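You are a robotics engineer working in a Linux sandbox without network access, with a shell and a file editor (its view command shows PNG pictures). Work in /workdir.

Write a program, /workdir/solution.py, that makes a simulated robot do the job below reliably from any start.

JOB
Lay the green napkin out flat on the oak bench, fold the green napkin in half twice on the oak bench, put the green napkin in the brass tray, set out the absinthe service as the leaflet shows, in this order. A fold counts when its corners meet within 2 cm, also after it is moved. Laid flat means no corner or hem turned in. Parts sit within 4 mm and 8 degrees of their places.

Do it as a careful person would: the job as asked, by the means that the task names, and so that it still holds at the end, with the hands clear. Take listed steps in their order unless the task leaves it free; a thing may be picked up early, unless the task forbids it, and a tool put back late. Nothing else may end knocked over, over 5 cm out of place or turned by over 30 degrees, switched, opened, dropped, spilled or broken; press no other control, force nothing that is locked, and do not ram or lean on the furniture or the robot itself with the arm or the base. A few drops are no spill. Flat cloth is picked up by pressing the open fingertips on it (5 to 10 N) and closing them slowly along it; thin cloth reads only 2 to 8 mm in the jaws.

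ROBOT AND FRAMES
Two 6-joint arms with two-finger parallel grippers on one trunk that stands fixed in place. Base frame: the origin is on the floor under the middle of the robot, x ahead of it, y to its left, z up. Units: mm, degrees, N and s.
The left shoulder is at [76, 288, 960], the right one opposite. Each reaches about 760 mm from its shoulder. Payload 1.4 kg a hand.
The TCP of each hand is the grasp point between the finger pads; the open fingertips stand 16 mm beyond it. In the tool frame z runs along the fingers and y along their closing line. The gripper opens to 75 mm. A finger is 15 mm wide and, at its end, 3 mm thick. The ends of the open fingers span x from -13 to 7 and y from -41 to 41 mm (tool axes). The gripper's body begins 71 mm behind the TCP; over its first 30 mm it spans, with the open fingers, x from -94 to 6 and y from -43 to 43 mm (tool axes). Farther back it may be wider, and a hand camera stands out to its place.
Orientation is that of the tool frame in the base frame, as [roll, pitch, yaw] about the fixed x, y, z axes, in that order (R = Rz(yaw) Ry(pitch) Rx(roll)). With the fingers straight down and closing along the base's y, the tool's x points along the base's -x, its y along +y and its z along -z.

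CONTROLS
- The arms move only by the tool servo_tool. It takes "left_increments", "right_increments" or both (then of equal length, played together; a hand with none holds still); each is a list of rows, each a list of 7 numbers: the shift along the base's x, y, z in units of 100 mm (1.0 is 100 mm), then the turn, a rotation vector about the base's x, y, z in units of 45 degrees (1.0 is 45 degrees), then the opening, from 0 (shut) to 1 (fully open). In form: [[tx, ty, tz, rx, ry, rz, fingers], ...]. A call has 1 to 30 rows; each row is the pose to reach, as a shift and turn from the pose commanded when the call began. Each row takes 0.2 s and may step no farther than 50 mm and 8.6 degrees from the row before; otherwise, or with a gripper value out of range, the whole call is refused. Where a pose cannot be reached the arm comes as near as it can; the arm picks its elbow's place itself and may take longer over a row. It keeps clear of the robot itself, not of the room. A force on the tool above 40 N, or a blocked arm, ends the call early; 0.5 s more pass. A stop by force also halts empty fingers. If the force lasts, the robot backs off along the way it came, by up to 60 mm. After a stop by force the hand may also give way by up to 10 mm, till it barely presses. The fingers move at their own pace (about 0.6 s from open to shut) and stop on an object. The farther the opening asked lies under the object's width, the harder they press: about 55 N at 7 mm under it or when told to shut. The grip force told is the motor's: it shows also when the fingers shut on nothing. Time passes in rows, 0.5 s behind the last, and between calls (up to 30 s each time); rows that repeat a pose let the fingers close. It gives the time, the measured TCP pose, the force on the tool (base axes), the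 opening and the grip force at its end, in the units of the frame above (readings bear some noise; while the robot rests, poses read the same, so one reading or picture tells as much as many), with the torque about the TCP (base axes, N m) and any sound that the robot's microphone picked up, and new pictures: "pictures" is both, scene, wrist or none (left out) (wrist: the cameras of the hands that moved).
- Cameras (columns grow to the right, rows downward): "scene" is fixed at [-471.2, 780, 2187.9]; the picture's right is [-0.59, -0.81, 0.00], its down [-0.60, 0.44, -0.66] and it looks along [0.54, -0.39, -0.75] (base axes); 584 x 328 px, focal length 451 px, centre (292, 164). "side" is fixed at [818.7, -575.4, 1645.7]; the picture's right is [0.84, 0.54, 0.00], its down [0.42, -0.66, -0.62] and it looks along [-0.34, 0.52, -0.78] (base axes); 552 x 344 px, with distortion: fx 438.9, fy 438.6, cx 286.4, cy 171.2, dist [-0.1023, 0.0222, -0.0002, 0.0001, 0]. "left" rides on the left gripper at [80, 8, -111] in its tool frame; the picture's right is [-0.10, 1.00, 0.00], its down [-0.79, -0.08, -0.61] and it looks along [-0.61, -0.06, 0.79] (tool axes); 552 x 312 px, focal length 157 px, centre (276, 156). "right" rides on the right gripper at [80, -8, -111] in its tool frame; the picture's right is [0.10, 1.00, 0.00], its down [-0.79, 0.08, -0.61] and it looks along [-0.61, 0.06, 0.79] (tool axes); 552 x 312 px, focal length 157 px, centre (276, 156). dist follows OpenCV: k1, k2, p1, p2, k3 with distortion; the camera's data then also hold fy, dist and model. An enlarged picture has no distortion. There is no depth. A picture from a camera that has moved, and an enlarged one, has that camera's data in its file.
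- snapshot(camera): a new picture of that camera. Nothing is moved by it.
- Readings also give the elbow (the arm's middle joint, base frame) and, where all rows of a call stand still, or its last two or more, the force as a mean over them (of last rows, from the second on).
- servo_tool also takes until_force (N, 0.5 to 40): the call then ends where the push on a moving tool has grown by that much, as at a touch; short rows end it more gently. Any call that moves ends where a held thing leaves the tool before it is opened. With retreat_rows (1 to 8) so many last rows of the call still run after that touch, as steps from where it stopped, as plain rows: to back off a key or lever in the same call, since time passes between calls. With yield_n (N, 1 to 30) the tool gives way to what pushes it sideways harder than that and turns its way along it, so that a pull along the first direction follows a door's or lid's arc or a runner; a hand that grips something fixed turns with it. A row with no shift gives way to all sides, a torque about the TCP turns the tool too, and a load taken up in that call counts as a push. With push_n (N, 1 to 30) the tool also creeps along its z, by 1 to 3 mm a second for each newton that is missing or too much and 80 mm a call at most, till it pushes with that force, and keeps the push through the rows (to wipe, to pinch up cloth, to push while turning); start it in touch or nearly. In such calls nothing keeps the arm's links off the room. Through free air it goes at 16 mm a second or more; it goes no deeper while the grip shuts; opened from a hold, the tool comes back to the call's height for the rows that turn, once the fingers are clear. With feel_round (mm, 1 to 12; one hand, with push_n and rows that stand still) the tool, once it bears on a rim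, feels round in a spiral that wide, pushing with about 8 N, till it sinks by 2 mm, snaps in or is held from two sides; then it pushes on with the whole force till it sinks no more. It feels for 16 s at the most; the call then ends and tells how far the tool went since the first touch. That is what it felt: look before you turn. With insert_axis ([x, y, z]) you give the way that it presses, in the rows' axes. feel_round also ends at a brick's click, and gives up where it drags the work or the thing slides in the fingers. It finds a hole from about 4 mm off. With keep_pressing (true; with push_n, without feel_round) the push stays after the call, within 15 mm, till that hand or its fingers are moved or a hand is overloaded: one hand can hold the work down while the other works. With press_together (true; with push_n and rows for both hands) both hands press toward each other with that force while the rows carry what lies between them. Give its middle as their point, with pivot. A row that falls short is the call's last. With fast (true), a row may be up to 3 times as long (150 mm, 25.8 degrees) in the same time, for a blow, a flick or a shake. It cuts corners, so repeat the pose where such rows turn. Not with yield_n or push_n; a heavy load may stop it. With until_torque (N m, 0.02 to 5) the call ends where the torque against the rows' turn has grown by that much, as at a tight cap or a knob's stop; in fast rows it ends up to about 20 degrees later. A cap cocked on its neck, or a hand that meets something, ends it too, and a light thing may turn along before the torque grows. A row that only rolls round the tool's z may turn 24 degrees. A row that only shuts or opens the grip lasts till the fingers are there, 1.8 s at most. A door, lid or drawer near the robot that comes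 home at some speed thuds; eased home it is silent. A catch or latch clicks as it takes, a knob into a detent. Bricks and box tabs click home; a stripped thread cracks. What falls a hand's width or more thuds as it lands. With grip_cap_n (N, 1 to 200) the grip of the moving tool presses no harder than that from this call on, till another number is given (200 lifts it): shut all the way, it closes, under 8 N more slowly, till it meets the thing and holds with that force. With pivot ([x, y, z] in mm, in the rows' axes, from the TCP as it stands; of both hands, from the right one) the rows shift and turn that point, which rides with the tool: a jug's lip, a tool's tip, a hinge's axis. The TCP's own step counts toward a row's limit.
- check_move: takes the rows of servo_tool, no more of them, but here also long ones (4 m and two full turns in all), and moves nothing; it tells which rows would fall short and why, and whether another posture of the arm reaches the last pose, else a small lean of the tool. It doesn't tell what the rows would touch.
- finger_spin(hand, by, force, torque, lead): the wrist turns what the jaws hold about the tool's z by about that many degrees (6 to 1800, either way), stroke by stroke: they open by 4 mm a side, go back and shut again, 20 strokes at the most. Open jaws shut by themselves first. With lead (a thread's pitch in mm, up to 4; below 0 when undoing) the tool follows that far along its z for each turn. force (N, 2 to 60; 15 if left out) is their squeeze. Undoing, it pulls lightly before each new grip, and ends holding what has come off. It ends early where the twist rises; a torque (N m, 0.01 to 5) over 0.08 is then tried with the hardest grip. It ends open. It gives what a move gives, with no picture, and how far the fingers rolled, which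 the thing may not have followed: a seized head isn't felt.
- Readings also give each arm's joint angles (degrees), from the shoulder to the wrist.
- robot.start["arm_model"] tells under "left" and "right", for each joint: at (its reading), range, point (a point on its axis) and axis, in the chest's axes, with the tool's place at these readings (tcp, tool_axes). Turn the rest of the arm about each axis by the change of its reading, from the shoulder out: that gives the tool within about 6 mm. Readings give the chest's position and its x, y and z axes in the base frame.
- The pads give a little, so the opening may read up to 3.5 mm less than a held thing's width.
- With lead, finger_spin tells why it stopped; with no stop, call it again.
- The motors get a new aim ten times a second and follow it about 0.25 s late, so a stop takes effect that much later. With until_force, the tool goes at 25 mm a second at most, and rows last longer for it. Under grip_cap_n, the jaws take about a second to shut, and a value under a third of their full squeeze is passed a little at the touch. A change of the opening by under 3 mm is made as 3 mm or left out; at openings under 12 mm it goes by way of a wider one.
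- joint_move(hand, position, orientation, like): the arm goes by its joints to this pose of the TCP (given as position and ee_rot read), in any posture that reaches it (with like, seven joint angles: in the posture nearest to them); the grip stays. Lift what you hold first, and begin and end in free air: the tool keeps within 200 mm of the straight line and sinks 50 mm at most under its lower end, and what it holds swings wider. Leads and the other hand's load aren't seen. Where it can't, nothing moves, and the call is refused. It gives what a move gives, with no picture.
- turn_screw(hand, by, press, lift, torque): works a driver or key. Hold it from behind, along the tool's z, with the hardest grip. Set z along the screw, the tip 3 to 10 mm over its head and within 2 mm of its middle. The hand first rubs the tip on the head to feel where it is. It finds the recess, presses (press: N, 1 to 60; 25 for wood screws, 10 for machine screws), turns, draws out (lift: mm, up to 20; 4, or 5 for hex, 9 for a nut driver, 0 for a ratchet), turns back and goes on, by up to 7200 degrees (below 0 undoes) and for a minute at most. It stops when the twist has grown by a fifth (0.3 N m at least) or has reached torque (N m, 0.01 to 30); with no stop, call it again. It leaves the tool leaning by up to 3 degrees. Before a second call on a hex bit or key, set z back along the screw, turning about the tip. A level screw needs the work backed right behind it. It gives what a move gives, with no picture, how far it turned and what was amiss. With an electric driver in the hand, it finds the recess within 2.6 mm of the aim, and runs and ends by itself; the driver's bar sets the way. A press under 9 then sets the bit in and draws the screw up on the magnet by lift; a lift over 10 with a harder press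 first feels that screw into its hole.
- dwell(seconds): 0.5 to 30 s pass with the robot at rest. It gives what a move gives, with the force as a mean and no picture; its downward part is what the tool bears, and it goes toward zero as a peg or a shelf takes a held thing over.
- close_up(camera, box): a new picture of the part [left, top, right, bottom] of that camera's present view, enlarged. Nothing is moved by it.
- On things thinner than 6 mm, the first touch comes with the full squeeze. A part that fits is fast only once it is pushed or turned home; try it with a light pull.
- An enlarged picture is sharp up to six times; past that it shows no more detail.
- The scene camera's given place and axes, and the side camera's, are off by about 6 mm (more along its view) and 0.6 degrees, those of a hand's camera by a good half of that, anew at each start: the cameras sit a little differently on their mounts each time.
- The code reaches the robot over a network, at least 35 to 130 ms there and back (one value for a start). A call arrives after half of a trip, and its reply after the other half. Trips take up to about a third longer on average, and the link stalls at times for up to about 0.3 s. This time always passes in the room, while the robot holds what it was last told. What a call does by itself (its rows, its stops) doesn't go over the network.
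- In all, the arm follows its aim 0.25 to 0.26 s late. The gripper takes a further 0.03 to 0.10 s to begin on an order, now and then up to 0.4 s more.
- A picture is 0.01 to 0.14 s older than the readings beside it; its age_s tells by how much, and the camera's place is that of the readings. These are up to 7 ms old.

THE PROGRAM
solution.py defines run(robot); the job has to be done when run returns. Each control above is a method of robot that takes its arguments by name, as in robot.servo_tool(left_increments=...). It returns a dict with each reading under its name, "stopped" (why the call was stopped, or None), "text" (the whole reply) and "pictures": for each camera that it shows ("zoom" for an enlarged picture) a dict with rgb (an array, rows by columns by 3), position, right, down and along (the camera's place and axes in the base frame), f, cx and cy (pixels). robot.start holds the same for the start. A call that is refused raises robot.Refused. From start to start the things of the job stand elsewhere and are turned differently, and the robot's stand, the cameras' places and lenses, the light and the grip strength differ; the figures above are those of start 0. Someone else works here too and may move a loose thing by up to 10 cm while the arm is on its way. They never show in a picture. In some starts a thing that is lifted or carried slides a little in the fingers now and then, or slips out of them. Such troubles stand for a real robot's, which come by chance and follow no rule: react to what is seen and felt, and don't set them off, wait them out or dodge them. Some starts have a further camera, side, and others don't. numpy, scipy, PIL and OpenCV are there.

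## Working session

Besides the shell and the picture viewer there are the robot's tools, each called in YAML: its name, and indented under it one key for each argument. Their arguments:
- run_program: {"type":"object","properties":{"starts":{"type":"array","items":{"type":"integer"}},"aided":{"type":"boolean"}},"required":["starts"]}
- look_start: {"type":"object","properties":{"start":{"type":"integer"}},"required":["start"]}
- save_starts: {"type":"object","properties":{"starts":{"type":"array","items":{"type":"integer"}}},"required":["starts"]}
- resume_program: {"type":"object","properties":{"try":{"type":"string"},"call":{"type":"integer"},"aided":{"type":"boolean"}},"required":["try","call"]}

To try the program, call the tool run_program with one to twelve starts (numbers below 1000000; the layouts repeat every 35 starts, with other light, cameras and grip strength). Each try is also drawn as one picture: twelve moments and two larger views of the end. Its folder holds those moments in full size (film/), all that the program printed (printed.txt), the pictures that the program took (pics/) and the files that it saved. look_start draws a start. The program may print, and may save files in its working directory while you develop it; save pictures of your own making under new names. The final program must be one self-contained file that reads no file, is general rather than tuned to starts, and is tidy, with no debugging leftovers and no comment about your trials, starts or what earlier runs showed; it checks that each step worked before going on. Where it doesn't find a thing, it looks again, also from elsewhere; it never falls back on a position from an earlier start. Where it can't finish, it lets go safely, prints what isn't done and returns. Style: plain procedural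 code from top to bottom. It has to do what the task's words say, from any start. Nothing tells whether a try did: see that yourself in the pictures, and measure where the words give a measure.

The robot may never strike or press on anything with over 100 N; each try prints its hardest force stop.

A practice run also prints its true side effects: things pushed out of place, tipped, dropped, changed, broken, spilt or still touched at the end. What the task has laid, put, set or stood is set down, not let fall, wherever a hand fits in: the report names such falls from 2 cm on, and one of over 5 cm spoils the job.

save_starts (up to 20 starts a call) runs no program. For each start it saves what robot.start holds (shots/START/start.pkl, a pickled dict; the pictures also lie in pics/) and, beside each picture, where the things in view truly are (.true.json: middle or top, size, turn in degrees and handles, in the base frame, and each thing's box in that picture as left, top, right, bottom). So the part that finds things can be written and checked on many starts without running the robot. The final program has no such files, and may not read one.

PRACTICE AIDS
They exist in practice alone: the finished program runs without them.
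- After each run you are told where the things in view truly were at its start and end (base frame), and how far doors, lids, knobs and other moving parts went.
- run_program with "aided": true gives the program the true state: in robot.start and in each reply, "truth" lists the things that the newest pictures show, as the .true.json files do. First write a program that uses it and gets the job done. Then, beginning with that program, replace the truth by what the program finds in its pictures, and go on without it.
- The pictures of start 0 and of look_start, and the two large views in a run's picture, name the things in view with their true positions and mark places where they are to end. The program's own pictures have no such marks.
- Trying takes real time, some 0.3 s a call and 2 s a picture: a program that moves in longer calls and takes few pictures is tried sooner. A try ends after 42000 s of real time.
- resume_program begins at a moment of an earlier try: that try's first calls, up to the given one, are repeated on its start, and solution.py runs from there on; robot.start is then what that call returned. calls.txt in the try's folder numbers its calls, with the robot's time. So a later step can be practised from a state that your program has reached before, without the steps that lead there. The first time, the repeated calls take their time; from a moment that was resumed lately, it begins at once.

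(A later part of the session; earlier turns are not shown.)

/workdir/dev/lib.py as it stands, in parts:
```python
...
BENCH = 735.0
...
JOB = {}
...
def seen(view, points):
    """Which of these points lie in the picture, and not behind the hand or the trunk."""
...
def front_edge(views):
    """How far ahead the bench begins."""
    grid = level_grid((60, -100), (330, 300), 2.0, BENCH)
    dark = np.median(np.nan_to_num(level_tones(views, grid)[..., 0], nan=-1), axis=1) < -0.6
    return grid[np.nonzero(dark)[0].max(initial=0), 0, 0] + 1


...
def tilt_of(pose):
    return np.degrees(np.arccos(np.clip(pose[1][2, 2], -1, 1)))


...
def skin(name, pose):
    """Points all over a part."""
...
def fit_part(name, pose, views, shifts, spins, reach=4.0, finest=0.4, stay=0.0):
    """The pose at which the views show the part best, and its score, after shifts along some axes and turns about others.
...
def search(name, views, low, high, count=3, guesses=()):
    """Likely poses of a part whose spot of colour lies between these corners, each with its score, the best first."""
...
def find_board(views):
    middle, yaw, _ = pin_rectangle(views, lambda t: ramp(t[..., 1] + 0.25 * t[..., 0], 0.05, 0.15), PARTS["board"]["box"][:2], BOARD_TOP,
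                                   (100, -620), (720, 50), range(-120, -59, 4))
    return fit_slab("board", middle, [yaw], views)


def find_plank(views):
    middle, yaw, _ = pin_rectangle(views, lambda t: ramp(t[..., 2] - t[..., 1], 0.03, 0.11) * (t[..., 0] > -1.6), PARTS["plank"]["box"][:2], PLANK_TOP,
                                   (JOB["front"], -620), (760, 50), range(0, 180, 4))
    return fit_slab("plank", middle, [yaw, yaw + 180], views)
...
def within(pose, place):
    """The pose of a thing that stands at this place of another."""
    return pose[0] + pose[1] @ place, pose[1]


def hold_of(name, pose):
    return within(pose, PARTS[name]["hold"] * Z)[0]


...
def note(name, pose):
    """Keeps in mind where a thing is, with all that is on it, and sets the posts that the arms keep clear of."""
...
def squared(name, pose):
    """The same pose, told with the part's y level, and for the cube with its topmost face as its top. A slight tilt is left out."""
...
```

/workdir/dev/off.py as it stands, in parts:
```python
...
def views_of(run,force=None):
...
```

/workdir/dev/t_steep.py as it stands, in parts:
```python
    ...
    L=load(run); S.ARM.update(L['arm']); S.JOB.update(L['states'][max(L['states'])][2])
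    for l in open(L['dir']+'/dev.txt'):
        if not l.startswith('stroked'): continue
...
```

View /workdir/view/z.png

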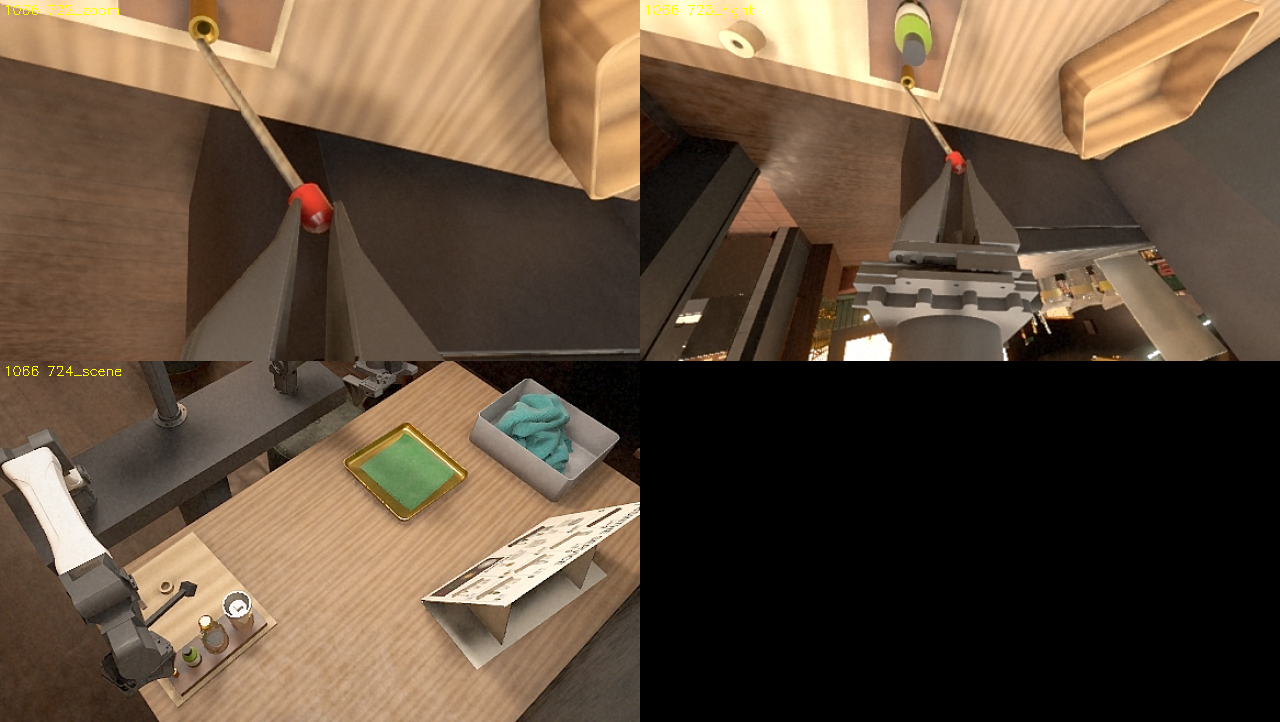

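```bash
cd /workdir; for f in runs/*/dev.txt; do awk -v f=$f '/== plan stirrer/{on=1} on&&/down|press|seated|held|base/{printf "%s |", $0} END{if(on) print " <"f">"}' $f | sed 's/  */ /g; s#runs/##; s#/dev.txt##' | cut -c1-330; done | tail -32; cat dev/off.py
```

```text
 held [-14.5 2.4 16.6] 1.4 0.37 [27.3 12. -9.1] t1/5 | base [ 2. 1.1 -5.7] 0.52 @[ 523 -352 758] t0 | down [-4.8 -0.6 -5.9] |down #273 t=504.9 right p=[ 499.5 -361.2 879.3] miss=[-2.7 -0.6 -4.6] r=0.9 F=[-0.2, 0.5, 1.1] open=11.9 gf=19.2 | TRUE stirrer down [-22 -6 1]t7 |seated? stirrer [-10.1 8.7 5.3] 3.0 0.08 0.53 | <090_start
 held [-3.9 0.8 6.9] 1.3 0.49 [11.7 1.2 -6.4] t1/1 | base [ 1.8 -0. -4.1] 0.63 @[ 520 -348 755] t0 | down [-0. 0.4 1.4] |down #284 t=548.1 right p=[ 506.6 -349.6 877.3] miss=[0. 0.4 2.4] r=0.1 F=[0.3, -0.2, 2.8] open=12.1 gf=16.8 | TRUE stirrer down [-2 -1 3]t3 |seated? stirrer [-0.6 -1.7 2. ] 3.1 0.43 0.47 | <090_start316>
 held [-0.5 0.5 0.1] 0.59 [12.8 7. 1.2] t0/1 | base [-0.6 -1.1 0. ] 0.48 @[ 519 -298 761] t0 | down [-0.8 -0.4 -0.6] [-0.9, 0.7, 1.8] | TRUE stirrer down [ 0 -1 0]t1 |seated? stirrer [ 1.9 -3. -1.7] 0.0 0.44 | <097_start324>
 held [-1.7 -0.1 1.6] 0.5 [ -5.3 -11. -3.1] t0/0 | base [ 0.7 -1.1 0. ] 0.62 @[ 522 -216 758] t0 | down [-0. 0.7 -1.2] [0.1, 0.1, 2.4] | TRUE stirrer down [-2 1 0]t1 |seated? stirrer [ 2.8 -4.2 2.2] 0.0 0.38 | <099_start318>
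 held [-0.8 -0.2 0.2] 0.55 [12.9 1.6 0.7] t0/0 | base [0.6 2.5 0. ] 0.67 @[ 512 -365 759] t0 | down [-0.5 0.7 0.9] [-0.3, 0.2, 2.5] | TRUE stirrer down [1 1 0]t1 |seated? stirrer [-3.4 -7.1 0.6] 0.0 0.43 | <099_start325>
!! call 355 stopped in row 6 (right hand): the held thing left the tool; the commanded pose is now the measured one [] | held [ 0.4 -0.4 0.9] 0.37 [-0.6 8.2 -0.3] t0/0 | base [ 0.6 -2.7 0. ] 0.57 @[ 511 -339 758] t0 | down [-0.9 -0.7 0.1] [1.5, -0.1, 5.3] | TRUE stirrer down [-1 0 0]t1 |seated? stirrer [-5.3 2. 0.4] 0.0 0.37 | <
 held [-3.6 0.8 -0.9] 0.53 [-5.8 -3.1 5. ] t0/2 | base [0.6 2.3 0. ] 0.61 @[457 -58 761] t0 | down [-0.9 2.5 1.9] [-0.5, -0.1, 6.0] | TRUE stirrer down [0 1 0]t0 |seated? stirrer [ 1. 3.4 -0.9] 0.0 0.46 | <099_start334>
 held [-0.6 -1.3 0.8] 0.55 [ 1.9 7. -0.5] t1/0 | base [ 0.3 -1.1 0. ] 0.62 @[ 519 -346 757] t0 | down [ 1.2 -0.2 1.6] [0.8, 0.1, 5.0] | TRUE stirrer down [1 0 0]t1 |seated? stirrer [ 2.8 -4.2 0.8] 0.0 0.42 | <099_start342>
 held [-0.7 -0.1 2. ] 0.45 [-19.9 -13.8 3.6] t0/1 | base [ 4. -0.9 0. ] 0.61 @[ 543 -429 760] t0 | down [-2.4 -1.1 0.6] [0.7, -0.1, 5.2] | TRUE stirrer down [ 1 -1 0]t1 |seated? stirrer [-3.4 0. -2.8] 0.0 0.34 | <099_start344>
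 held [ 1.1 0.6 -0.4] 0.48 [-19.4 -16.2 0. ] t0/1 | base [-0.8 -0.6 0. ] 0.6 @[ 450 -430 761] t0 | down [-1.8 1.2 -1. ] [0.0, -0.4, 1.4] | TRUE stirrer down [0 0 0]t1 |seated? stirrer [-2. 4.8 -0.4] 0.0 0.4 | <099_start345>
 held [-0.8 0.2 0.8] 0.58 [6.4 3.8 1.5] t0/1 | base [ 0.7 -1.1 0. ] 0.49 @[ 521 -353 762] t0 | down [-1. -1. -1.1] [0.5, -0.1, 0.4] | TRUE stirrer down [0 0 0]t1 |seated? stirrer [ 4.2 -2.8 -1. ] 0.0 0.45 | <100_start350>
 held [ 2.9 -0.8 -0.4] 0.38 [-1.9 -0.8 0.8] t2/2 | base [ 1.3 -0.3 0. ] 0.57 @[ 511 -352 761] t0 | down [-1. -1.6 1.2] [0.1, 0.5, 1.1] | TRUE stirrer down [0 0 2]t0 |seated? stirrer [-5.6 3.2 -0.2] 0.0 0.39 | <100_start352>
 held [-0.1 0. -0.1] 0.57 [3.7 1.5 0.2] t0/1 | base [ 0.5 -0.9 0. ] 0.63 @[ 530 -409 760] t0 | down [-0.4 1.5 -1.3] [0.2, 0.2, 0.9] | TRUE stirrer down [0 0 0]t0 |seated? stirrer [ 1.5 2.4 -1.3] 0.0 0.46 | <100_start354>
 held [ 0.8 0.7 -0.2] 0.53 [ 0.9 6.3 -1.1] t0/1 | base [-0.3 -0.1 0. ] 0.5 @[ 505 -352 759] t0 | down [-0.1 1.6 -0.1] [-0.3, 0.1, 0.4] | TRUE stirrer down [0 1 1]t1 |seated? stirrer [ 1.4 -5.1 -0.4] 0.0 0.42 | <100_start355>
 held [ 0.5 0.5 -0.4] 0.52 [-3.7 -2.8 2.5] t1/1 | base [ 0.6 -1.1 0. ] 0.65 @[ 501 -363 760] t0 | down [-1.1 -1.2 0.4] [0.5, -0.2, 3.0] | TRUE stirrer down [ 2 -1 0]t0 |seated? stirrer [1.8 0.2 0. ] 0.0 0.44 | <100_start356>
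 held [0.5 0.4 1. ] 0.51 [14.4 17.5 1. ] t0/1 | base [-0.1 -1.2 0. ] 0.57 @[ 508 -275 759] t0 | down [-0.6 -1.1 1.7] [0.8, -0.2, 5.2] | TRUE stirrer down [-1 -1 0]t1 |seated? stirrer [ 1.2 -3.2 0.4] 0.0 0.34 | <100_start357>
 held [-0.7 -0.5 0.4] 0.58 [6.8 3.7 0.1] t0/0 | base [-1.1 -0.7 0. ] 0.65 @[ 509 -165 760] t0 | down [ 0.4 -1.1 -0.2] [0.7, 0.2, 3.7] | TRUE stirrer down [-1 0 0]t0 |seated? stirrer [ 5.8 5. -1.2] 0.0 0.43 |seated? stirrer [2.2 4.8 0.2] 0.0 0.46 | <100_start358>
 held [-0.1 -0.4 0.4] 0.61 [11.2 7.7 1.7] t0/1 | base [-1.1 -2. 0. ] 0.54 @[ 519 -298 760] t0 | down [-0.3 -0.8 0.7] [0.5, 0.4, 4.1] | TRUE stirrer down [ 1 -1 0]t1 |seated? stirrer [-0.4 4.5 -0.2] 0.0 0.46 | <100_start359>
 held [-1.2 -0.3 0.7] 0.57 [12.3 1. -0.7] t1/1 | base [0.2 0.3 0. ] 0.66 @[ 510 -367 760] t0 | down [ 0.3 -0.1 -1. ] [1.0, -0.9, 4.0] | TRUE stirrer down [ 0 -1 0]t0 |seated? stirrer [ 1.2 0. -3.4] 0.0 0.45 | <100_start360>
 held [-0.3 -0.5 -0. ] 0.49 [ 4.6 -7.2 -0.8] t0/1 | base [-0.3 0.3 0. ] 0.55 @[ 488 -305 761] t0 | down [ 0.5 -1.5 -1.6] [-0.2, -1.2, 0.6] | TRUE stirrer down [ 0 -1 0]t1 |seated? stirrer [ 3.2 2.2 -0.8] 0.0 0.45 | <100_start365>
 held [-0.7 1. -0.2] 0.58 [-6.5 -4.5 2.3] t1/0 | base [ 1.2 -0.2 0. ] 0.66 @[ 495 -359 760] t0 | down [-1. 0.7 -0.3] [-0.2, 0.0, 2.6] | TRUE stirrer down [0 0 0]t0 |seated? stirrer [-2.6 -6.3 0.2] 0.0 0.43 | <102_start396>
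 held [ 0.4 -0.5 -0.3] 0.54 [14.6 3.2 2. ] t0/1 | base [0.6 0.5 0. ] 0.58 @[ 504 -379 761] t0 | down [-1.3 -0.1 -0.1] [1.1, 0.0, 3.6] | TRUE stirrer down [ 0 -1 0]t1 |seated? stirrer [ 3.2 -4.2 0.4] 0.0 0.41 | <102_start397>
 held [ 1.7 -0.3 -0.3] 0.46 [ 1.3 2.6 -0.1] t1/2 | base [-0.3 -1.2 0. ] 0.52 @[ 477 -456 759] t0 | down [0.7 1.4 0.5] [0.2, 0.5, 1.0] | TRUE stirrer down [1 0 1]t1 |seated? stirrer [-0.8 5.1 -0. ] 0.0 0.4 | <102_start398>
 held [-0.8 -0.1 0.9] 0.59 [2.9 4. 2.5] t0/1 | base [0.7 0.7 0. ] 0.65 @[540 -60 759] t0 | down [1. 1.1 2.2] [-1.2, -0.3, 4.0] | TRUE stirrer down [1 1 0]t2 |seated? stirrer [3.6 2.2 1. ] 0.0 0.46 | <102_start399>
 held [-0.4 -0.1 -0.1] 0.52 [-1.4 4.1 1.6] t0/0 | base [ 0.6 -0.7 0. ] 0.56 @[ 501 -348 761] t0 | down [-0.2 0.1 -0.4] [0.9, 0.1, 1.1] | TRUE stirrer down [ 1 -1 0]t1 |seated? stirrer [-1.3 -4.9 -0.9] 0.0 0.45 | <102_start401>
 held [ 1.4 0.6 -0.8] 0.47 [13.2 15.5 -1.3] t1/1 | base [-2.3 -0.7 0. ] 0.57 @[ 523 -348 759] t0 | down [ 0.2 0.2 -0.7] [0.2, -0.4, 3.2] | TRUE stirrer down [0 0 0]t0 |seated? stirrer [0.8 0.2 0.2] 0.0 0.43 | <102_start402>
 held [-0.5 0.3 0.5] 0.6 [-1.5 8.4 0.4] t0/0 | base [-0.3 0.5 0. ] 0.66 @[ 510 -339 760] t0 | down [-0.1 1. -0.7] [1.9, -0.3, 4.2] | TRUE stirrer down [0 1 0]t0 |seated? stirrer [-0.2 -5.5 -0.8] 0.0 0.44 | <102_start403>
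 held [0.2 0.3 0.6] 0.63 [-5.1 -3.6 -0.3] t0/0 | base [-0.6 0.3 0. ] 0.65 @[459 -60 760] t0 | down [-1.2 1.4 -0.4] [-0.4, -0.2, 2.2] | TRUE stirrer down [0 0 0]t0 |seated? stirrer [-1. 0.2 -1.2] 0.0 0.37 | <102_start404>
 held [-0.5 0. 0. ] 0.54 [-1. -5.7 0.8] t0/1 | base [ 0. -1.2 0. ] 0.52 @[ 514 -356 760] t0 | down [ 0.1 -0.3 -0.1] [-0.5, -0.2, 3.2] | TRUE stirrer down [ 0 -1 0]t1 |seated? stirrer [-1.4 5. -1. ] 0.0 0.43 | <102_start408>
 held [-1.8 0.1 0.6] 0.51 [1.6 6.6 0.1] t0/0 | base [-0.2 -1.2 0. ] 0.64 @[ 518 -345 759] t0 | down [-0. -1.2 -0.6] [-0.9, 0.6, 2.3] | TRUE stirrer down [-1 -1 0]t1 |seated? stirrer [-0.4 -1.6 0.6] 0.0 0.42 | <102_start412>
 held [ 3.1 -0.2 1.3] 0.55 [-11.2 -4.3 0.2] t1/2 | base [ 0.7 -1.2 0. ] 0.55 @[ 515 -261 760] t0 | down [-1.8 -1.2 -2. ] [0.4, -0.4, 4.7] | TRUE stirrer down [-1 0 0]t0 |seated? stirrer [-1. -1.6 0. ] 0.0 0.42 | <102_start417>
 held [-1.5 -0.8 0.2] 0.42 [4.6 9.2 0.4] t0/0 | base [-0.9 0.7 0. ] 0.58 @[ 514 -354 760] t0 | down [-0.8 -0.5 -0.7] [-0.4, -1.1, 2.2] | TRUE stirrer down [-1 0 0]t1 |seated? stirrer [-1.2 -5.7 0. ] 0.0 0.45 | <102_start419>
"""offline diagnosis of a final-build run: rebuilds views + calibration from pics, writes o####.png for each survey"""
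import sys,glob,json,os,pickle
import lib
from lib import *
def pic(f):
    c=json.load(open(f[:-3]+'json')); c={k:np.array(v) if isinstance(v,list) else v for k,v in c.items()}; c['rgb']=cv2.imread(f)[...,::-1].copy(); return c
def views_of(run,force=None):
    d=f'/workdir/runs/{run}'
    class R: start=pickle.load(open('/workdir/shots/0/start.pkl','rb'))
    wake(R)
    fs=sorted((int(os.path.basename(f).split('_')[0]),f) for f in glob.glob(d+'/pics/*.png')); V=[]
    for n,f in fs:
        if n==0: continue
        c=pic(f); opts=[]
        for h in SIDE:
            sh,sp=ARM[h]['mount']; ax=camera_axes(c)@sp.T; q=joints(h,c['position']-ax@sh,ax)
            opts.append((min((q-RANGE[:,0]).min(),(RANGE[:,1]-q).min()),h,q))
        V.append(dict(n=n,opts=opts,name=f.split('_')[-1][:-4],rgb=c['rgb'],f=c['f'],centre=np.array([c['cx'],c['cy']])-.5,play=np.zeros(6),opening=75))
    def setq(v,h):
        q=[o for o in v['opts'] if o[1]==h][0][2]; v.update(hand=h,q=q+slack(h,q,np.zeros(6))); v.pop('clear',0); return update_view(v)
    cal=[setq(v,v['name']) for v in V[:24]]
    for v in cal: o=V[V.index(v)^1] if 0 else cal[[w['n'] for w in cal].index(v['n'])^1]; v['other']=balls(o['hand'],*o['tool'])
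    if os.path.exists(d+'/cal.pkl'):
        for h,(a,b) in pickle.load(open(d+'/cal.pkl','rb')).items(): ARM[h].update(offset=a,mount_error=b)
        for v in cal: update_view(v)
    else:
        print('agree',fit_calibration(cal)); pickle.dump({h:(a['offset'],a['mount_error']) for h,a in ARM.items()},open(d+'/cal.pkl','wb'))
    learn_bench(cal)
    # which hand: by the bench's grain
    g=level_grid((200,-300),(750,600),3.0,BENCH); G=[grain(v,g) for v in cal]; ref=sum(a*b for a,b in G)/np.maximum(sum(b*1. for a,b in G),1)
    for v in V[24:]:
        hs=[v['name']] if v['name'] in SIDE else [o[1] for o in v['opts'] if o[0]>-3] or list(SIDE)
        if force: hs=[force]
        if len(hs)>1: hs=[max(hs,key=lambda h:(lambda a,b:(a*b*ref).sum())(*grain(setq(v,h),g)))]
        setq(v,hs[0])
    return V
def draw(views,tag,lane=125):
    sh=outline(views); low,high,cell=(170,lane-300),(720,lane+280),1.5
    g=level_grid(low,high,cell,BENCH+1)
    im=sum(np.clip(sample(v['rgb'],project(v,g))*1.2,0,255)*seen(v,g)[...,None] for v in views)/np.maximum(sum(seen(v,g)*1. for v in views),1)[...,None]
    k=im[...,1]>im[...,0]+15; im=np.where(k[...,None],np.clip(im+2.5*(im[...,1:2]-np.median(im[k,1]))+20,0,255),im) if k.any() else im
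    im=im.astype(np.uint8)[::-1,::-1].copy(); px=lambda p:(int((high[1]-p[1])/cell),int((high[0]-p[0])/cell)); txt=''
    if sh is not None:
        for p,gp in zip(*sh): cv2.circle(im,px(p),0,(0,0,255) if gp<3 else (0,255,255) if gp<6 else (255,255,0) if gp<12 else (255,0,0),-1)
        a=area(sh[0])/NAPKIN**2; tag+=f' {a:.2f}'
        if a>.6:
            e=napkin_ends(sh); tips=np.array([likely_tip(x) for x in e]); fc=four_corners(sh)
            txt=f"lacks {[int(NAPKIN*2**.5-length(tips[i]-tips[j])) for i,j in DIAGONALS]} sharp {[int(x['sharp']) for x in e]} miss {[int(x['missing']) for x in e]} short {int(cdist(fc,sh[0]).min(1).max())} sides {int(abs(length(fc-np.roll(fc,1,0))-NAPKIN).max())} dent {int(max(x['fault'] for x in dents(sh,fc)))} {'FLAT' if lies_flat(sh) else ''}"
    cv2.putText(im,tag,(3,22),0,.8,(255,255,0),2); return im,tag+' '+txt,sh
def surveys(V):
    k=24
    while k+8<=len(V):
        if [v['hand'][0] for v in V[k:k+8]]==list('llllrrrr') and V[k+7]['n']-V[k]['n']<45 and all(v['name']=='zoom' for v in V[k:k+8]): yield V[k:k+8]; k+=8
        else: k+=1
if __name__=='__main__':
    for run in sys.argv[1:]:
        print(run); V=views_of(run)
        for s in surveys(V):
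            im,txt,_=draw(s,f"#{s[-1]['n']}"); print(txt.replace(', ',',')); cv2.imwrite(f"/workdir/runs/{run}/o{s[-1]['n']:04d}.png",im[...,::-1])
```

```bash
cd /workdir; grep -l "left the tool" runs/*/dev.txt; cat dev/src/40_see_parts.py
```

```text
runs/079_start0/dev.txt
runs/084_start140/dev.txt
runs/084_start153/dev.txt
runs/084_start159/dev.txt
runs/084_start165/dev.txt
runs/086_start241/dev.txt
runs/087_start261/dev.txt
runs/088_start285/dev.txt
runs/099_start333/dev.txt
runs/100_start352/dev.txt
runs/100_start365/dev.txt
runs/102_start402/dev.txt
runs/102_start404/dev.txt
runs/109_start426/dev.txt
runs/109_start445/dev.txt
runs/125_start458/dev.txt
runs/126_start472/dev.txt
runs/126_start484/dev.txt


# ---------------------------------------------------------------- seeing the parts

# A part's pose is the middle of its foot and its axes. A round part has a profile of radii and heights, a square one a box.
# Rings are round edges, each a radius and a middle. The fingers take a part at the height `hold`.
PARTS = {
    "board": dict(hold=9, box=(270, 330, 9), rings=[(17, 0, -75, 23), (10, 0, -75, 23), (10.5, 113, -30, 36)]),
    "ring": dict(profile=[(17, 0), (17, 14)]),
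    "block": dict(box=(14, 42, 7)),
    "holder": dict(hold=27, profile=[(10.5, 0), (10.5, 27)], rings=[(10.5, 0, 0, 27), (4, 0, 0, 27), (10.5, 0, 0, 0)]),
    "plank": dict(hold=16, box=(230, 80, 16), rings=[(25.3, -78, 0, 16), (27.3, -6, 0, 16), (16.3, 52, 0, 16), (7, 98, 0, 45), (5, 98, 0, 45)]),
    "socket": dict(hold=29, profile=[(7, 0), (7, 29)], rings=[(7, 0, 0, 29), (5, 0, 0, 29), (7, 0, 0, 0)]),
    "glass": dict(hold=72, profile=[(23.5, 0), (24.3, 10), (28.5, 90)], rings=[(28.5, 0, 0, 90), (26, 0, 0, 90), (23.8, 0, 0, 0.5)]),
    "carafe": dict(hold=103, profile=[(24, 0), (26, 3), (26, 58), (24, 70), (19.5, 80), (13, 92), (12.8, 112)],
                   rings=[(12.8, 0, 0, 112), (10, 0, 0, 112), (26, 0, 0, 3)]),
    "miniature": dict(hold=74, profile=[(13.5, 0), (15, 2), (15, 52), (8.2, 64), (8.2, 80)],
                      rings=[(8.2, 0, 0, 80), (8.2, 0, 0, 64), (15, 0, 0, 52), (15.2, 0, 0, 44), (15.2, 0, 0, 18), (13.5, 0, 0, 0)]),
    "bowl": dict(hold=19, profile=[(19, 0), (24.5, 10.9), (29, 11), (29, 24)], rings=[(29, 0, 0, 24), (26.5, 0, 0, 24), (29, 0, 0, 11)]),
    "cube": dict(hold=13, box=(16, 16, 16), rings=[]),
    "stopper": dict(hold=22, profile=[(7.5, 0), (9, 3), (9, 13.6), (14, 13.7), (14, 27), (10, 31)],
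                    rings=[(10, 0, 0, 31), (14, 0, 0, 27), (14, 0, 0, 13.7), (7.5, 0, 0, 0)]),
    "stirrer": dict(hold=110, profile=[(2, 0), (2.7, 2), (2.7, 101), (5, 101.1), (6.5, 103), (6.5, 116), (4, 119)],
                    rings=[(4, 0, 0, 119), (6.5, 0, 0, 116), (6.5, 0, 0, 103), (2.3, 0, 0, 0.5)]),
    "tip": dict(profile=[(2, 0), (2.7, 2), (2.7, 12)], rings=[(2.3, 0, 0, 0.5)]),
}
HOLLOWS = {"glass": dict(profile=[(21, 0), (29, 150)]), "bowl": dict(profile=[(15, 0), (44, 60)])}
FIXTURES = {"ring": ("board", (0, -75, 9)), "block": ("board", (64, -85, 9)), "holder": ("board", (113, -30, 9)), "socket": ("plank", (98, 0, 16))}

# The spot of colour by which a part is found: its height, its radius, its tones and their spread.
SPOTS = {
    "glass": (50, 22, (-0.1, 0.15, -0.09), (0.9, 0.09, 0.11)),
    "carafe": (45, 20, (-0.25, 0.18, 0.16), (0.8, 0.1, 0.09)),
    "miniature": (54, 11, (-0.5, 0.36, -0.5), (1.2, 0.24, 0.35)),
    "bowl": (17, 24, (0, 0.21, 0.26), (1.2, 0.09, 0.11)),
    "cube": (15, 7, (0.5, 0.23, 0.28), (0.6, 0.11, 0.13)),
    "stopper": (23, 12, (-0.1, -0.05, -0.7), (1.4, 0.2, 0.35)),
    "stirrer": (111, 6, (-1.1, -1.1, 0.05), (1.4, 0.6, 0.4)),
}


def extent(name):
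    """A part's greatest radius and its height."""
    part = PARTS[name]
    return np.max(part["profile"], axis=0) if "profile" in part else np.array([length(part["box"][:2]) / 2, part["box"][2]])


def tilt_of(pose):
    return np.degrees(np.arccos(np.clip(pose[1][2, 2], -1, 1)))


def depth_in(part, points):
    """How deep these points, in the part's axes, lie in it; outside, how far they are from it, below 0."""
    if "box" in part:
        beyond = abs(points - part["box"][2] / 2 * Z) - np.array(part["box"]) / 2
    else:
        radii, heights = np.transpose(part["profile"])
        beyond = np.stack([length(points[..., :2]) - np.interp(points[..., 2], heights, radii), abs(points[..., 2] - heights[-1] / 2) - heights[-1] / 2], -1)
    return -length(np.maximum(beyond, 0)) - np.minimum(beyond.max(-1), 0)


def skin(name, pose):
    """Points all over a part."""
    part = PARTS[name]
    if "box" in part:
        points = np.stack(np.meshgrid(*[np.linspace(-side / 2, side / 2, 2 + side // 15) for side in part["box"]]), -1) + part["box"][2] / 2 * Z
    else:
        radii, heights = np.transpose(part["profile"])
        levels = np.r_[heights, np.arange(0, heights[-1], 12)][:, None, None]
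        points = np.interp(levels, heights, radii) * along(np.arange(0, 360, 20)) + levels * Z
    return pose[0] + points.reshape(-1, 3) @ pose[1].T


def contour(part, eye):
    """Points on the edges that a part shows to an eye, and the edges' directions, all in the part's axes."""
    edges = []
    for radius, *middle in part["rings"]:
        angles = np.linspace(0, 360, int(16 + radius), endpoint=False)
        edges.append(np.hstack([radius * along(angles) + middle, along(angles + 90)]))
    if "profile" in part:
        radii, heights = np.transpose(part["profile"])
        levels = np.arange(3.2, heights[-1], 4)[:, None]
        radius = np.interp(levels, heights, radii)
        slope = (np.interp(levels + 0.01, heights, radii) - radius) / 0.01
        cosines = (radius + slope * (eye[2] - levels))[:, 0] / max(length(eye[:2]), 1)
        for side in (-1, 1):
            out = along(heading(eye) + side * np.degrees(np.arccos(np.clip(cosines, -1, 1))))
            edges.append(np.hstack([radius * out + levels * Z, unit(slope * out + Z)])[abs(cosines) < 1])
    for k, side in enumerate(part.get("box", [])):
        shares = np.stack(np.meshgrid(np.linspace(-0.4, 0.4, 5 + side // 12), (-0.5, 0.5), (-0.5, 0.5)), -1).reshape(-1, 3)
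        edges.append(np.hstack([(np.roll(shares, k, 1) + Z / 2) * part["box"], 0 * shares + STILL[k]]))
    points, ways = np.hsplit(np.concatenate(edges), 2)
    shown = depth_in(part, points + unit(eye - points) * np.array([1.5, 4, 8, 13, 20, 30, 45])[:, None, None]).max(0) < 0.3
    return points[shown], ways[shown]


def edge_field(view, sigma):
    """How strongly each pixel of a view lies within some pixels of an edge, as a vector at twice the edge's angle."""
    fields = view.setdefault("fields", {})
    if not fields:
        light = blur(np.log(view["rgb"] + 20.0), 1.0)
        across, down = (cv2.Scharr(light, -1, *order, scale=1 / 32) for order in ((1, 0), (0, 1)))
        field = np.stack([(down ** 2 - across ** 2).sum(2), -2 * (across * down).sum(2)], -1)
        strength = np.sqrt(length(field))[..., None] + 1e-6
        fields[0] = field / strength / (strength + 0.06)
    step = int(np.clip(round(2 * np.log2(2 * sigma)), 0, 11))
    if step not in fields:
        sigma = 2 ** (step / 2) / 2
        fields[step] = blur(fields[0], sigma) * np.float32(np.hypot(1, sigma / 1.6))
    return fields[step]


def changed(name, pose, changes):
    """The part's poses after these shifts and turns about its hold."""
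    hold, axes = PARTS[name]["hold"] * Z, turn(changes[..., 3:]) @ pose[1]
    return pose[0] + pose[1] @ hold + changes[..., :3] - axes @ hold, axes


def edge_scorer(name, pose, views, margin):
    """A function that tells for poses near this one how well the views show the part's edges there, within so many mm."""
    probes = []
    for view in views:
        points, ways = contour(PARTS[name], (view["place"] - pose[0]) @ pose[1])
        places = pose[0] + points @ pose[1].T
        shown = seen(view, places)
        if shown.any():
            across, down = unit(project(view, places + 0.1 * ways @ pose[1].T) - project(view, places))[shown].T
            field = edge_field(view, margin * view["f"] / ((places[shown].mean(0) - view["place"]) @ view["axes"][:, 2]))
            probes.append((view, field, points[shown], np.c_[across ** 2 - down ** 2, 2 * across * down]))

    def scores(feet, axes):
        found = [(sample(field, project(view, feet[:, None] + points @ axes.transpose(0, 2, 1))) * wanted).sum(2) for view, field, points, wanted in probes]
        return np.tanh(np.hstack(found + [np.zeros((len(feet), 6))])).mean(1)

    return scores


def fit_part(name, pose, views, shifts, spins, reach=4.0, finest=0.4, stay=0.0):
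    """The pose at which the views show the part best, and its score, after shifts along some axes and turns about others.

    With `stay`, each change has to gain so much of the score, and a large one a few times that.
    """
    shifts, spins = np.reshape(shifts, (-1, 3)), np.reshape(spins, (-1, 3)) * np.degrees(1 / max(extent(name)[0], 0.7 * PARTS[name]["hold"]))
    freedoms = np.block([[shifts, 0 * shifts], [0 * spins, spins]])
    steps = np.stack(np.meshgrid(*[[0, -1, 1]] * len(freedoms), indexing="ij"), -1).reshape(-1, len(freedoms))
    steps, total = steps[abs(steps).sum(1) <= 3], 0
    leaps = np.kron(np.eye(len(freedoms)), np.linspace(-2.5 * reach, 2.5 * reach, 20)[:, None])
    for size in reach * 0.5 ** np.arange(np.log2(reach / finest * 4)):
        scorer, changes = edge_scorer(name, pose, views, max(size / 2, finest)), np.r_[size * steps, leaps]
        for _ in range(5):
            feet, axes = changed(name, pose, changes @ freedoms)
            scores = scorer(feet, axes)
            best = np.argmax(scores - stay * np.log1p((total + changes) ** 2 / 4).sum(1))
            pose, total = (feet[best], axes[best]), total + changes[best]
            if best == 0:
                break
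    return pose, scores[best]


def refit(name, pose, views, reach=4.0, finest=0.4, tilting=True):
    """Fits a loose part by all the shifts and turns that change its looks."""
    ray = unit(sum(unit(view["place"] - pose[0] - PARTS[name]["hold"] * pose[1][:, 2]) for view in views))
    across = unit(np.cross(ray, X))
    return fit_part(name, pose, views, [1.5 * ray, across, np.cross(ray, across)], pose[1].T[np.array([tilting, tilting, "box" in PARTS[name]])], reach, finest)


def tint_scores(name, points, views):
    """How much more like the part's spot of colour the views look at these points than round them."""
    _, radius, tint, spread = SPOTS[name]
    total, count = np.zeros(points.shape[:-1]), np.zeros(points.shape[:-1])
    for view in views:
        shown = seen(view, points) & (length(points - view["place"]) < 560)
        if shown.any():
            tone = tones(blur(view["rgb"], 0.7)) - JOB["bench"][view["hand"]]
            like = np.exp(-(((tone - tint) / spread) ** 2).sum(2))
            sigma = max(0.6, 0.5 * radius * view["f"] / np.median((points[shown] - view["place"]) @ view["axes"][:, 2]))
            near, wide = (ndimage.uniform_filter(like, 1 + 2 * round(reach * sigma)) for reach in (1.5, 6))
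            total[shown] += sample(np.sqrt(np.maximum(near - wide, 0)), project(view, points[shown]))
            count += shown
    return total / np.maximum(count + 0.5, len(views) / 4)


def first_guesses(name, spot, views):
    """The few best of all the ways in which a part may stand or lie with its spot of colour about there."""
    height, radius = SPOTS[name][:2]
    stands = [turn(yaw * Z) for yaw in ((0, 30, 60) if name == "cube" else (0,))]
    tilt, step, count = {"bowl": (25, 15, 5), "cube": (25, 15, 5), "stopper": (65, 45, 10)}.get(name, (88, 15, 5))
    if spot[2] < BOARD_TOP + extent(name)[0] + 30 or name == "stopper":
        stands += [turn(180 * X)] * (name in ("bowl", "stopper"))
        stands += [turn(yaw * Z) @ turn(tilt * Y) for yaw in range(0, 360, step)]
    guesses = []
    for axes in stands:
        pose = spot - height * axes[:, 2], axes
        drops = np.array([BENCH, BOARD_TOP, PLANK_TOP - 8, PLANK_TOP]) - skin(name, pose)[:, 2].min()
        drops = drops[abs(drops) < 35] if drops[-1] > -25 else np.arange(-15, 16, 5)
        if len(drops):
            shifts = np.stack(np.meshgrid(*[np.arange(-max(12, radius), max(12, radius) + 1, 4)] * 2, drops, 0, 0, 0), -1).reshape(-1, 6)
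            scores = edge_scorer(name, pose, views, 2.5)(*changed(name, pose, shifts))
            guesses.append((scores.max() + (abs(axes[2, 2]) > 0.99), changed(name, pose, shifts[scores.argmax()])))
    return [pose for _, pose in sorted(guesses, key=lambda guess: -guess[0])[:count]]


def sunk(name, pose):
    """How deep a part at this pose would be in the bench, or in the board if it is wholly over that."""
    points, (foot, axes) = skin(name, pose), JOB["things"]["board"]
    on_board = (abs((points - foot) @ axes[:, :2]) < np.array(PARTS["board"]["box"][:2]) / 2).all()
    return (BOARD_TOP if on_board else BENCH) - points[:, 2].min()


def search(name, views, low, high, count=3, guesses=()):
    """Likely poses of a part whose spot of colour lies between these corners, each with its score, the best first."""
    grid = np.stack(np.meshgrid(*map(np.arange, low, high, np.clip(SPOTS[name][1], 6, 9) * np.array([1, 1, 1.5])), indexing="ij"), -1)
    tints = tint_scores(name, grid, views)
    peaks = (tints == ndimage.maximum_filter(tints, (7, 7, 11))) & (tints > 0.55 * tints.max())
    found = []
    for tint, *spot in sorted(np.c_[tints[peaks], grid[peaks]].tolist(), reverse=True)[:count]:
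        near = sorted((view for view in views if seen(view, np.array([spot]))[0]), key=lambda view: length(spot - view["place"]))[:6]
        finest = 0.3 + 0.5 * length(spot - near[0]["place"]) / near[0]["f"]
        fits = [refit(name, pose, near, 3, finest, finest < 0.8 or 10 < tilt_of(pose) < 170) for pose in [*guesses, *first_guesses(name, spot, near)]]
        found += sorted(((pose, score + 0.3 * tint - 0.04 * ramp(tilt_of(pose), 0, 30) - 0.2 * ramp(sunk(name, pose), 4.5, 16))
                         for pose, score in fits), key=lambda fit: -fit[1])[:1]
    return sorted(found, key=lambda fit: -fit[1])


def fit_slab(name, middle, yaws, views):
    """The best pose of the board or the plank about this middle of its top, with one of these headings."""
    return max((refit(name, (middle - extent(name)[1] * Z, turn(yaw * Z)), views, 4, 1.2, False) for yaw in yaws), key=lambda fit: fit[1])


def find_board(views):
    middle, yaw, _ = pin_rectangle(views, lambda t: ramp(t[..., 1] + 0.25 * t[..., 0], 0.05, 0.15), PARTS["board"]["box"][:2], BOARD_TOP,
                                   (100, -620), (720, 50), range(-120, -59, 4))
    return fit_slab("board", middle, [yaw], views)


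def find_plank(views):
    middle, yaw, _ = pin_rectangle(views, lambda t: ramp(t[..., 2] - t[..., 1], 0.03, 0.11) * (t[..., 0] > -1.6), PARTS["plank"]["box"][:2], PLANK_TOP,
                                   (JOB["front"], -620), (760, 50), range(0, 180, 4))
    return fit_slab("plank", middle, [yaw, yaw + 180], views)
```

```bash
cd /workdir/dev; cat src/*.py | grep -v '#dev$' > lib.py; cat > t_bowl.py <<'E'
from off import *
V=views_of('129_start1079'); N={v['n']:v for v in V}
JOB.update(things={},seated=[],others=[],blocked=[],front=front_edge(V[:24]))
own=[v for v in V[:24] if v['hand']=='right']
note('board',find_board(own)[0]); m=JOB['things']['board'][0]; print('board',m.round(),JOB['front'])
vs=[N[k] for k in range(784,795,2)]
f=search('bowl',vs,np.array([JOB['front'],m[1]-190,BENCH+5]),m+(280,340,140))
def d(p): return f"{p[0].round(1)} hold {hold_of('bowl',p).round(1)} tilt {tilt_of(p):.1f}"
pose=f[0][0]; print(d(pose),f[0][1])
for a,b,c in ((796,798,801),(811,813,818),(827,829,836),(846,848,853),(862,864,867)):
    vs=[N[a],N[b]]; spot=within(pose,17*Z)[0]
    pose,s=search('bowl',vs,spot-30,spot+30,1,[pose])[0]; print(a,[v['hand'] for v in vs],d(pose),round(s,2)); pose=squared('bowl',pose)
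    fo,sc=fit_part('bowl',pose,[N[c]],[X,Y],[],3); print('   ',c,N[c]['hand'],(fo[0]-pose[0]).round(1),round(sc,2),seen(N[c],skin('bowl',pose)).mean().round(2),N[c]['tool'][0].round(),N[c]['tool'][1].round(2).tolist())
print(find_plank([N[k] for k in range(784,795,2)]))
E
time python3 t_bowl.py
```

```text
agree 0.9017017017017017
board [ 425. -326.  736.] 227.0
[ 492.3 -222.2  742. ] hold [ 484.7 -218.5  759. ] tilt 26.2 0.6501401564457329
796 ['right', 'right'] [ 481.7 -226.6  769.7] hold [ 483.2 -221.7  751.4] tilt 164.4 0.62
    801 right [8.8 6.6 0. ] 0.32 1.0 [ 476. -219.  810.] [[-0.76, -0.12, 0.63], [-0.15, 0.99, 0.01], [-0.63, -0.09, -0.77]]
811 ['right', 'right'] [ 476.7 -219.7  774.4] hold [ 483.2 -221.   756.6] tilt 159.6 0.63
    818 right [ 3.6 -1.6  0. ] 0.49 1.0 [ 476. -220.  810.] [[-0.78, -0.05, 0.63], [-0.09, 1.0, -0.03], [-0.62, -0.08, -0.78]]
827 ['right', 'right'] [ 476.8 -219.7  774.7] hold [ 483.1 -221.1  756.8] tilt 160.0 0.64
    836 right [2.4 2.  0. ] 0.51 1.0 [ 476. -218.  812.] [[-0.77, -0.08, 0.63], [-0.11, 0.99, -0.02], [-0.63, -0.08, -0.78]]
846 ['right', 'right'] [ 477.  -219.6  774.8] hold [ 483.3 -221.1  756.9] tilt 160.1 0.63
    853 right [ 2.8 -0.6  0. ] 0.52 1.0 [ 476. -219.  810.] [[-0.77, -0.08, 0.63], [-0.11, 0.99, -0.01], [-0.62, -0.08, -0.78]]
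862 ['right', 'right'] [ 477.  -219.5  774.2] hold [ 483.5 -220.8  756.4] tilt 159.7 0.64
    867 right [13.1  2.6  0. ] 0.37 1.0 [ 476. -217.  816.] [[-0.75, 0.19, 0.64], [0.15, 0.98, -0.12], [-0.65, 0.0, -0.76]]
((array([ 540.25073137, -332.22056304,  745.44952645]), array([[-0.03071388,  0.99952822,  0.        ],
       [-0.99952822, -0.03071388,  0.        ],
       [ 0.        ,  0.        ,  1.        ]])), np.float64(0.30561546086073893))
real	0m35.666s
user	0m39.001s
sys	0m2.617s
```

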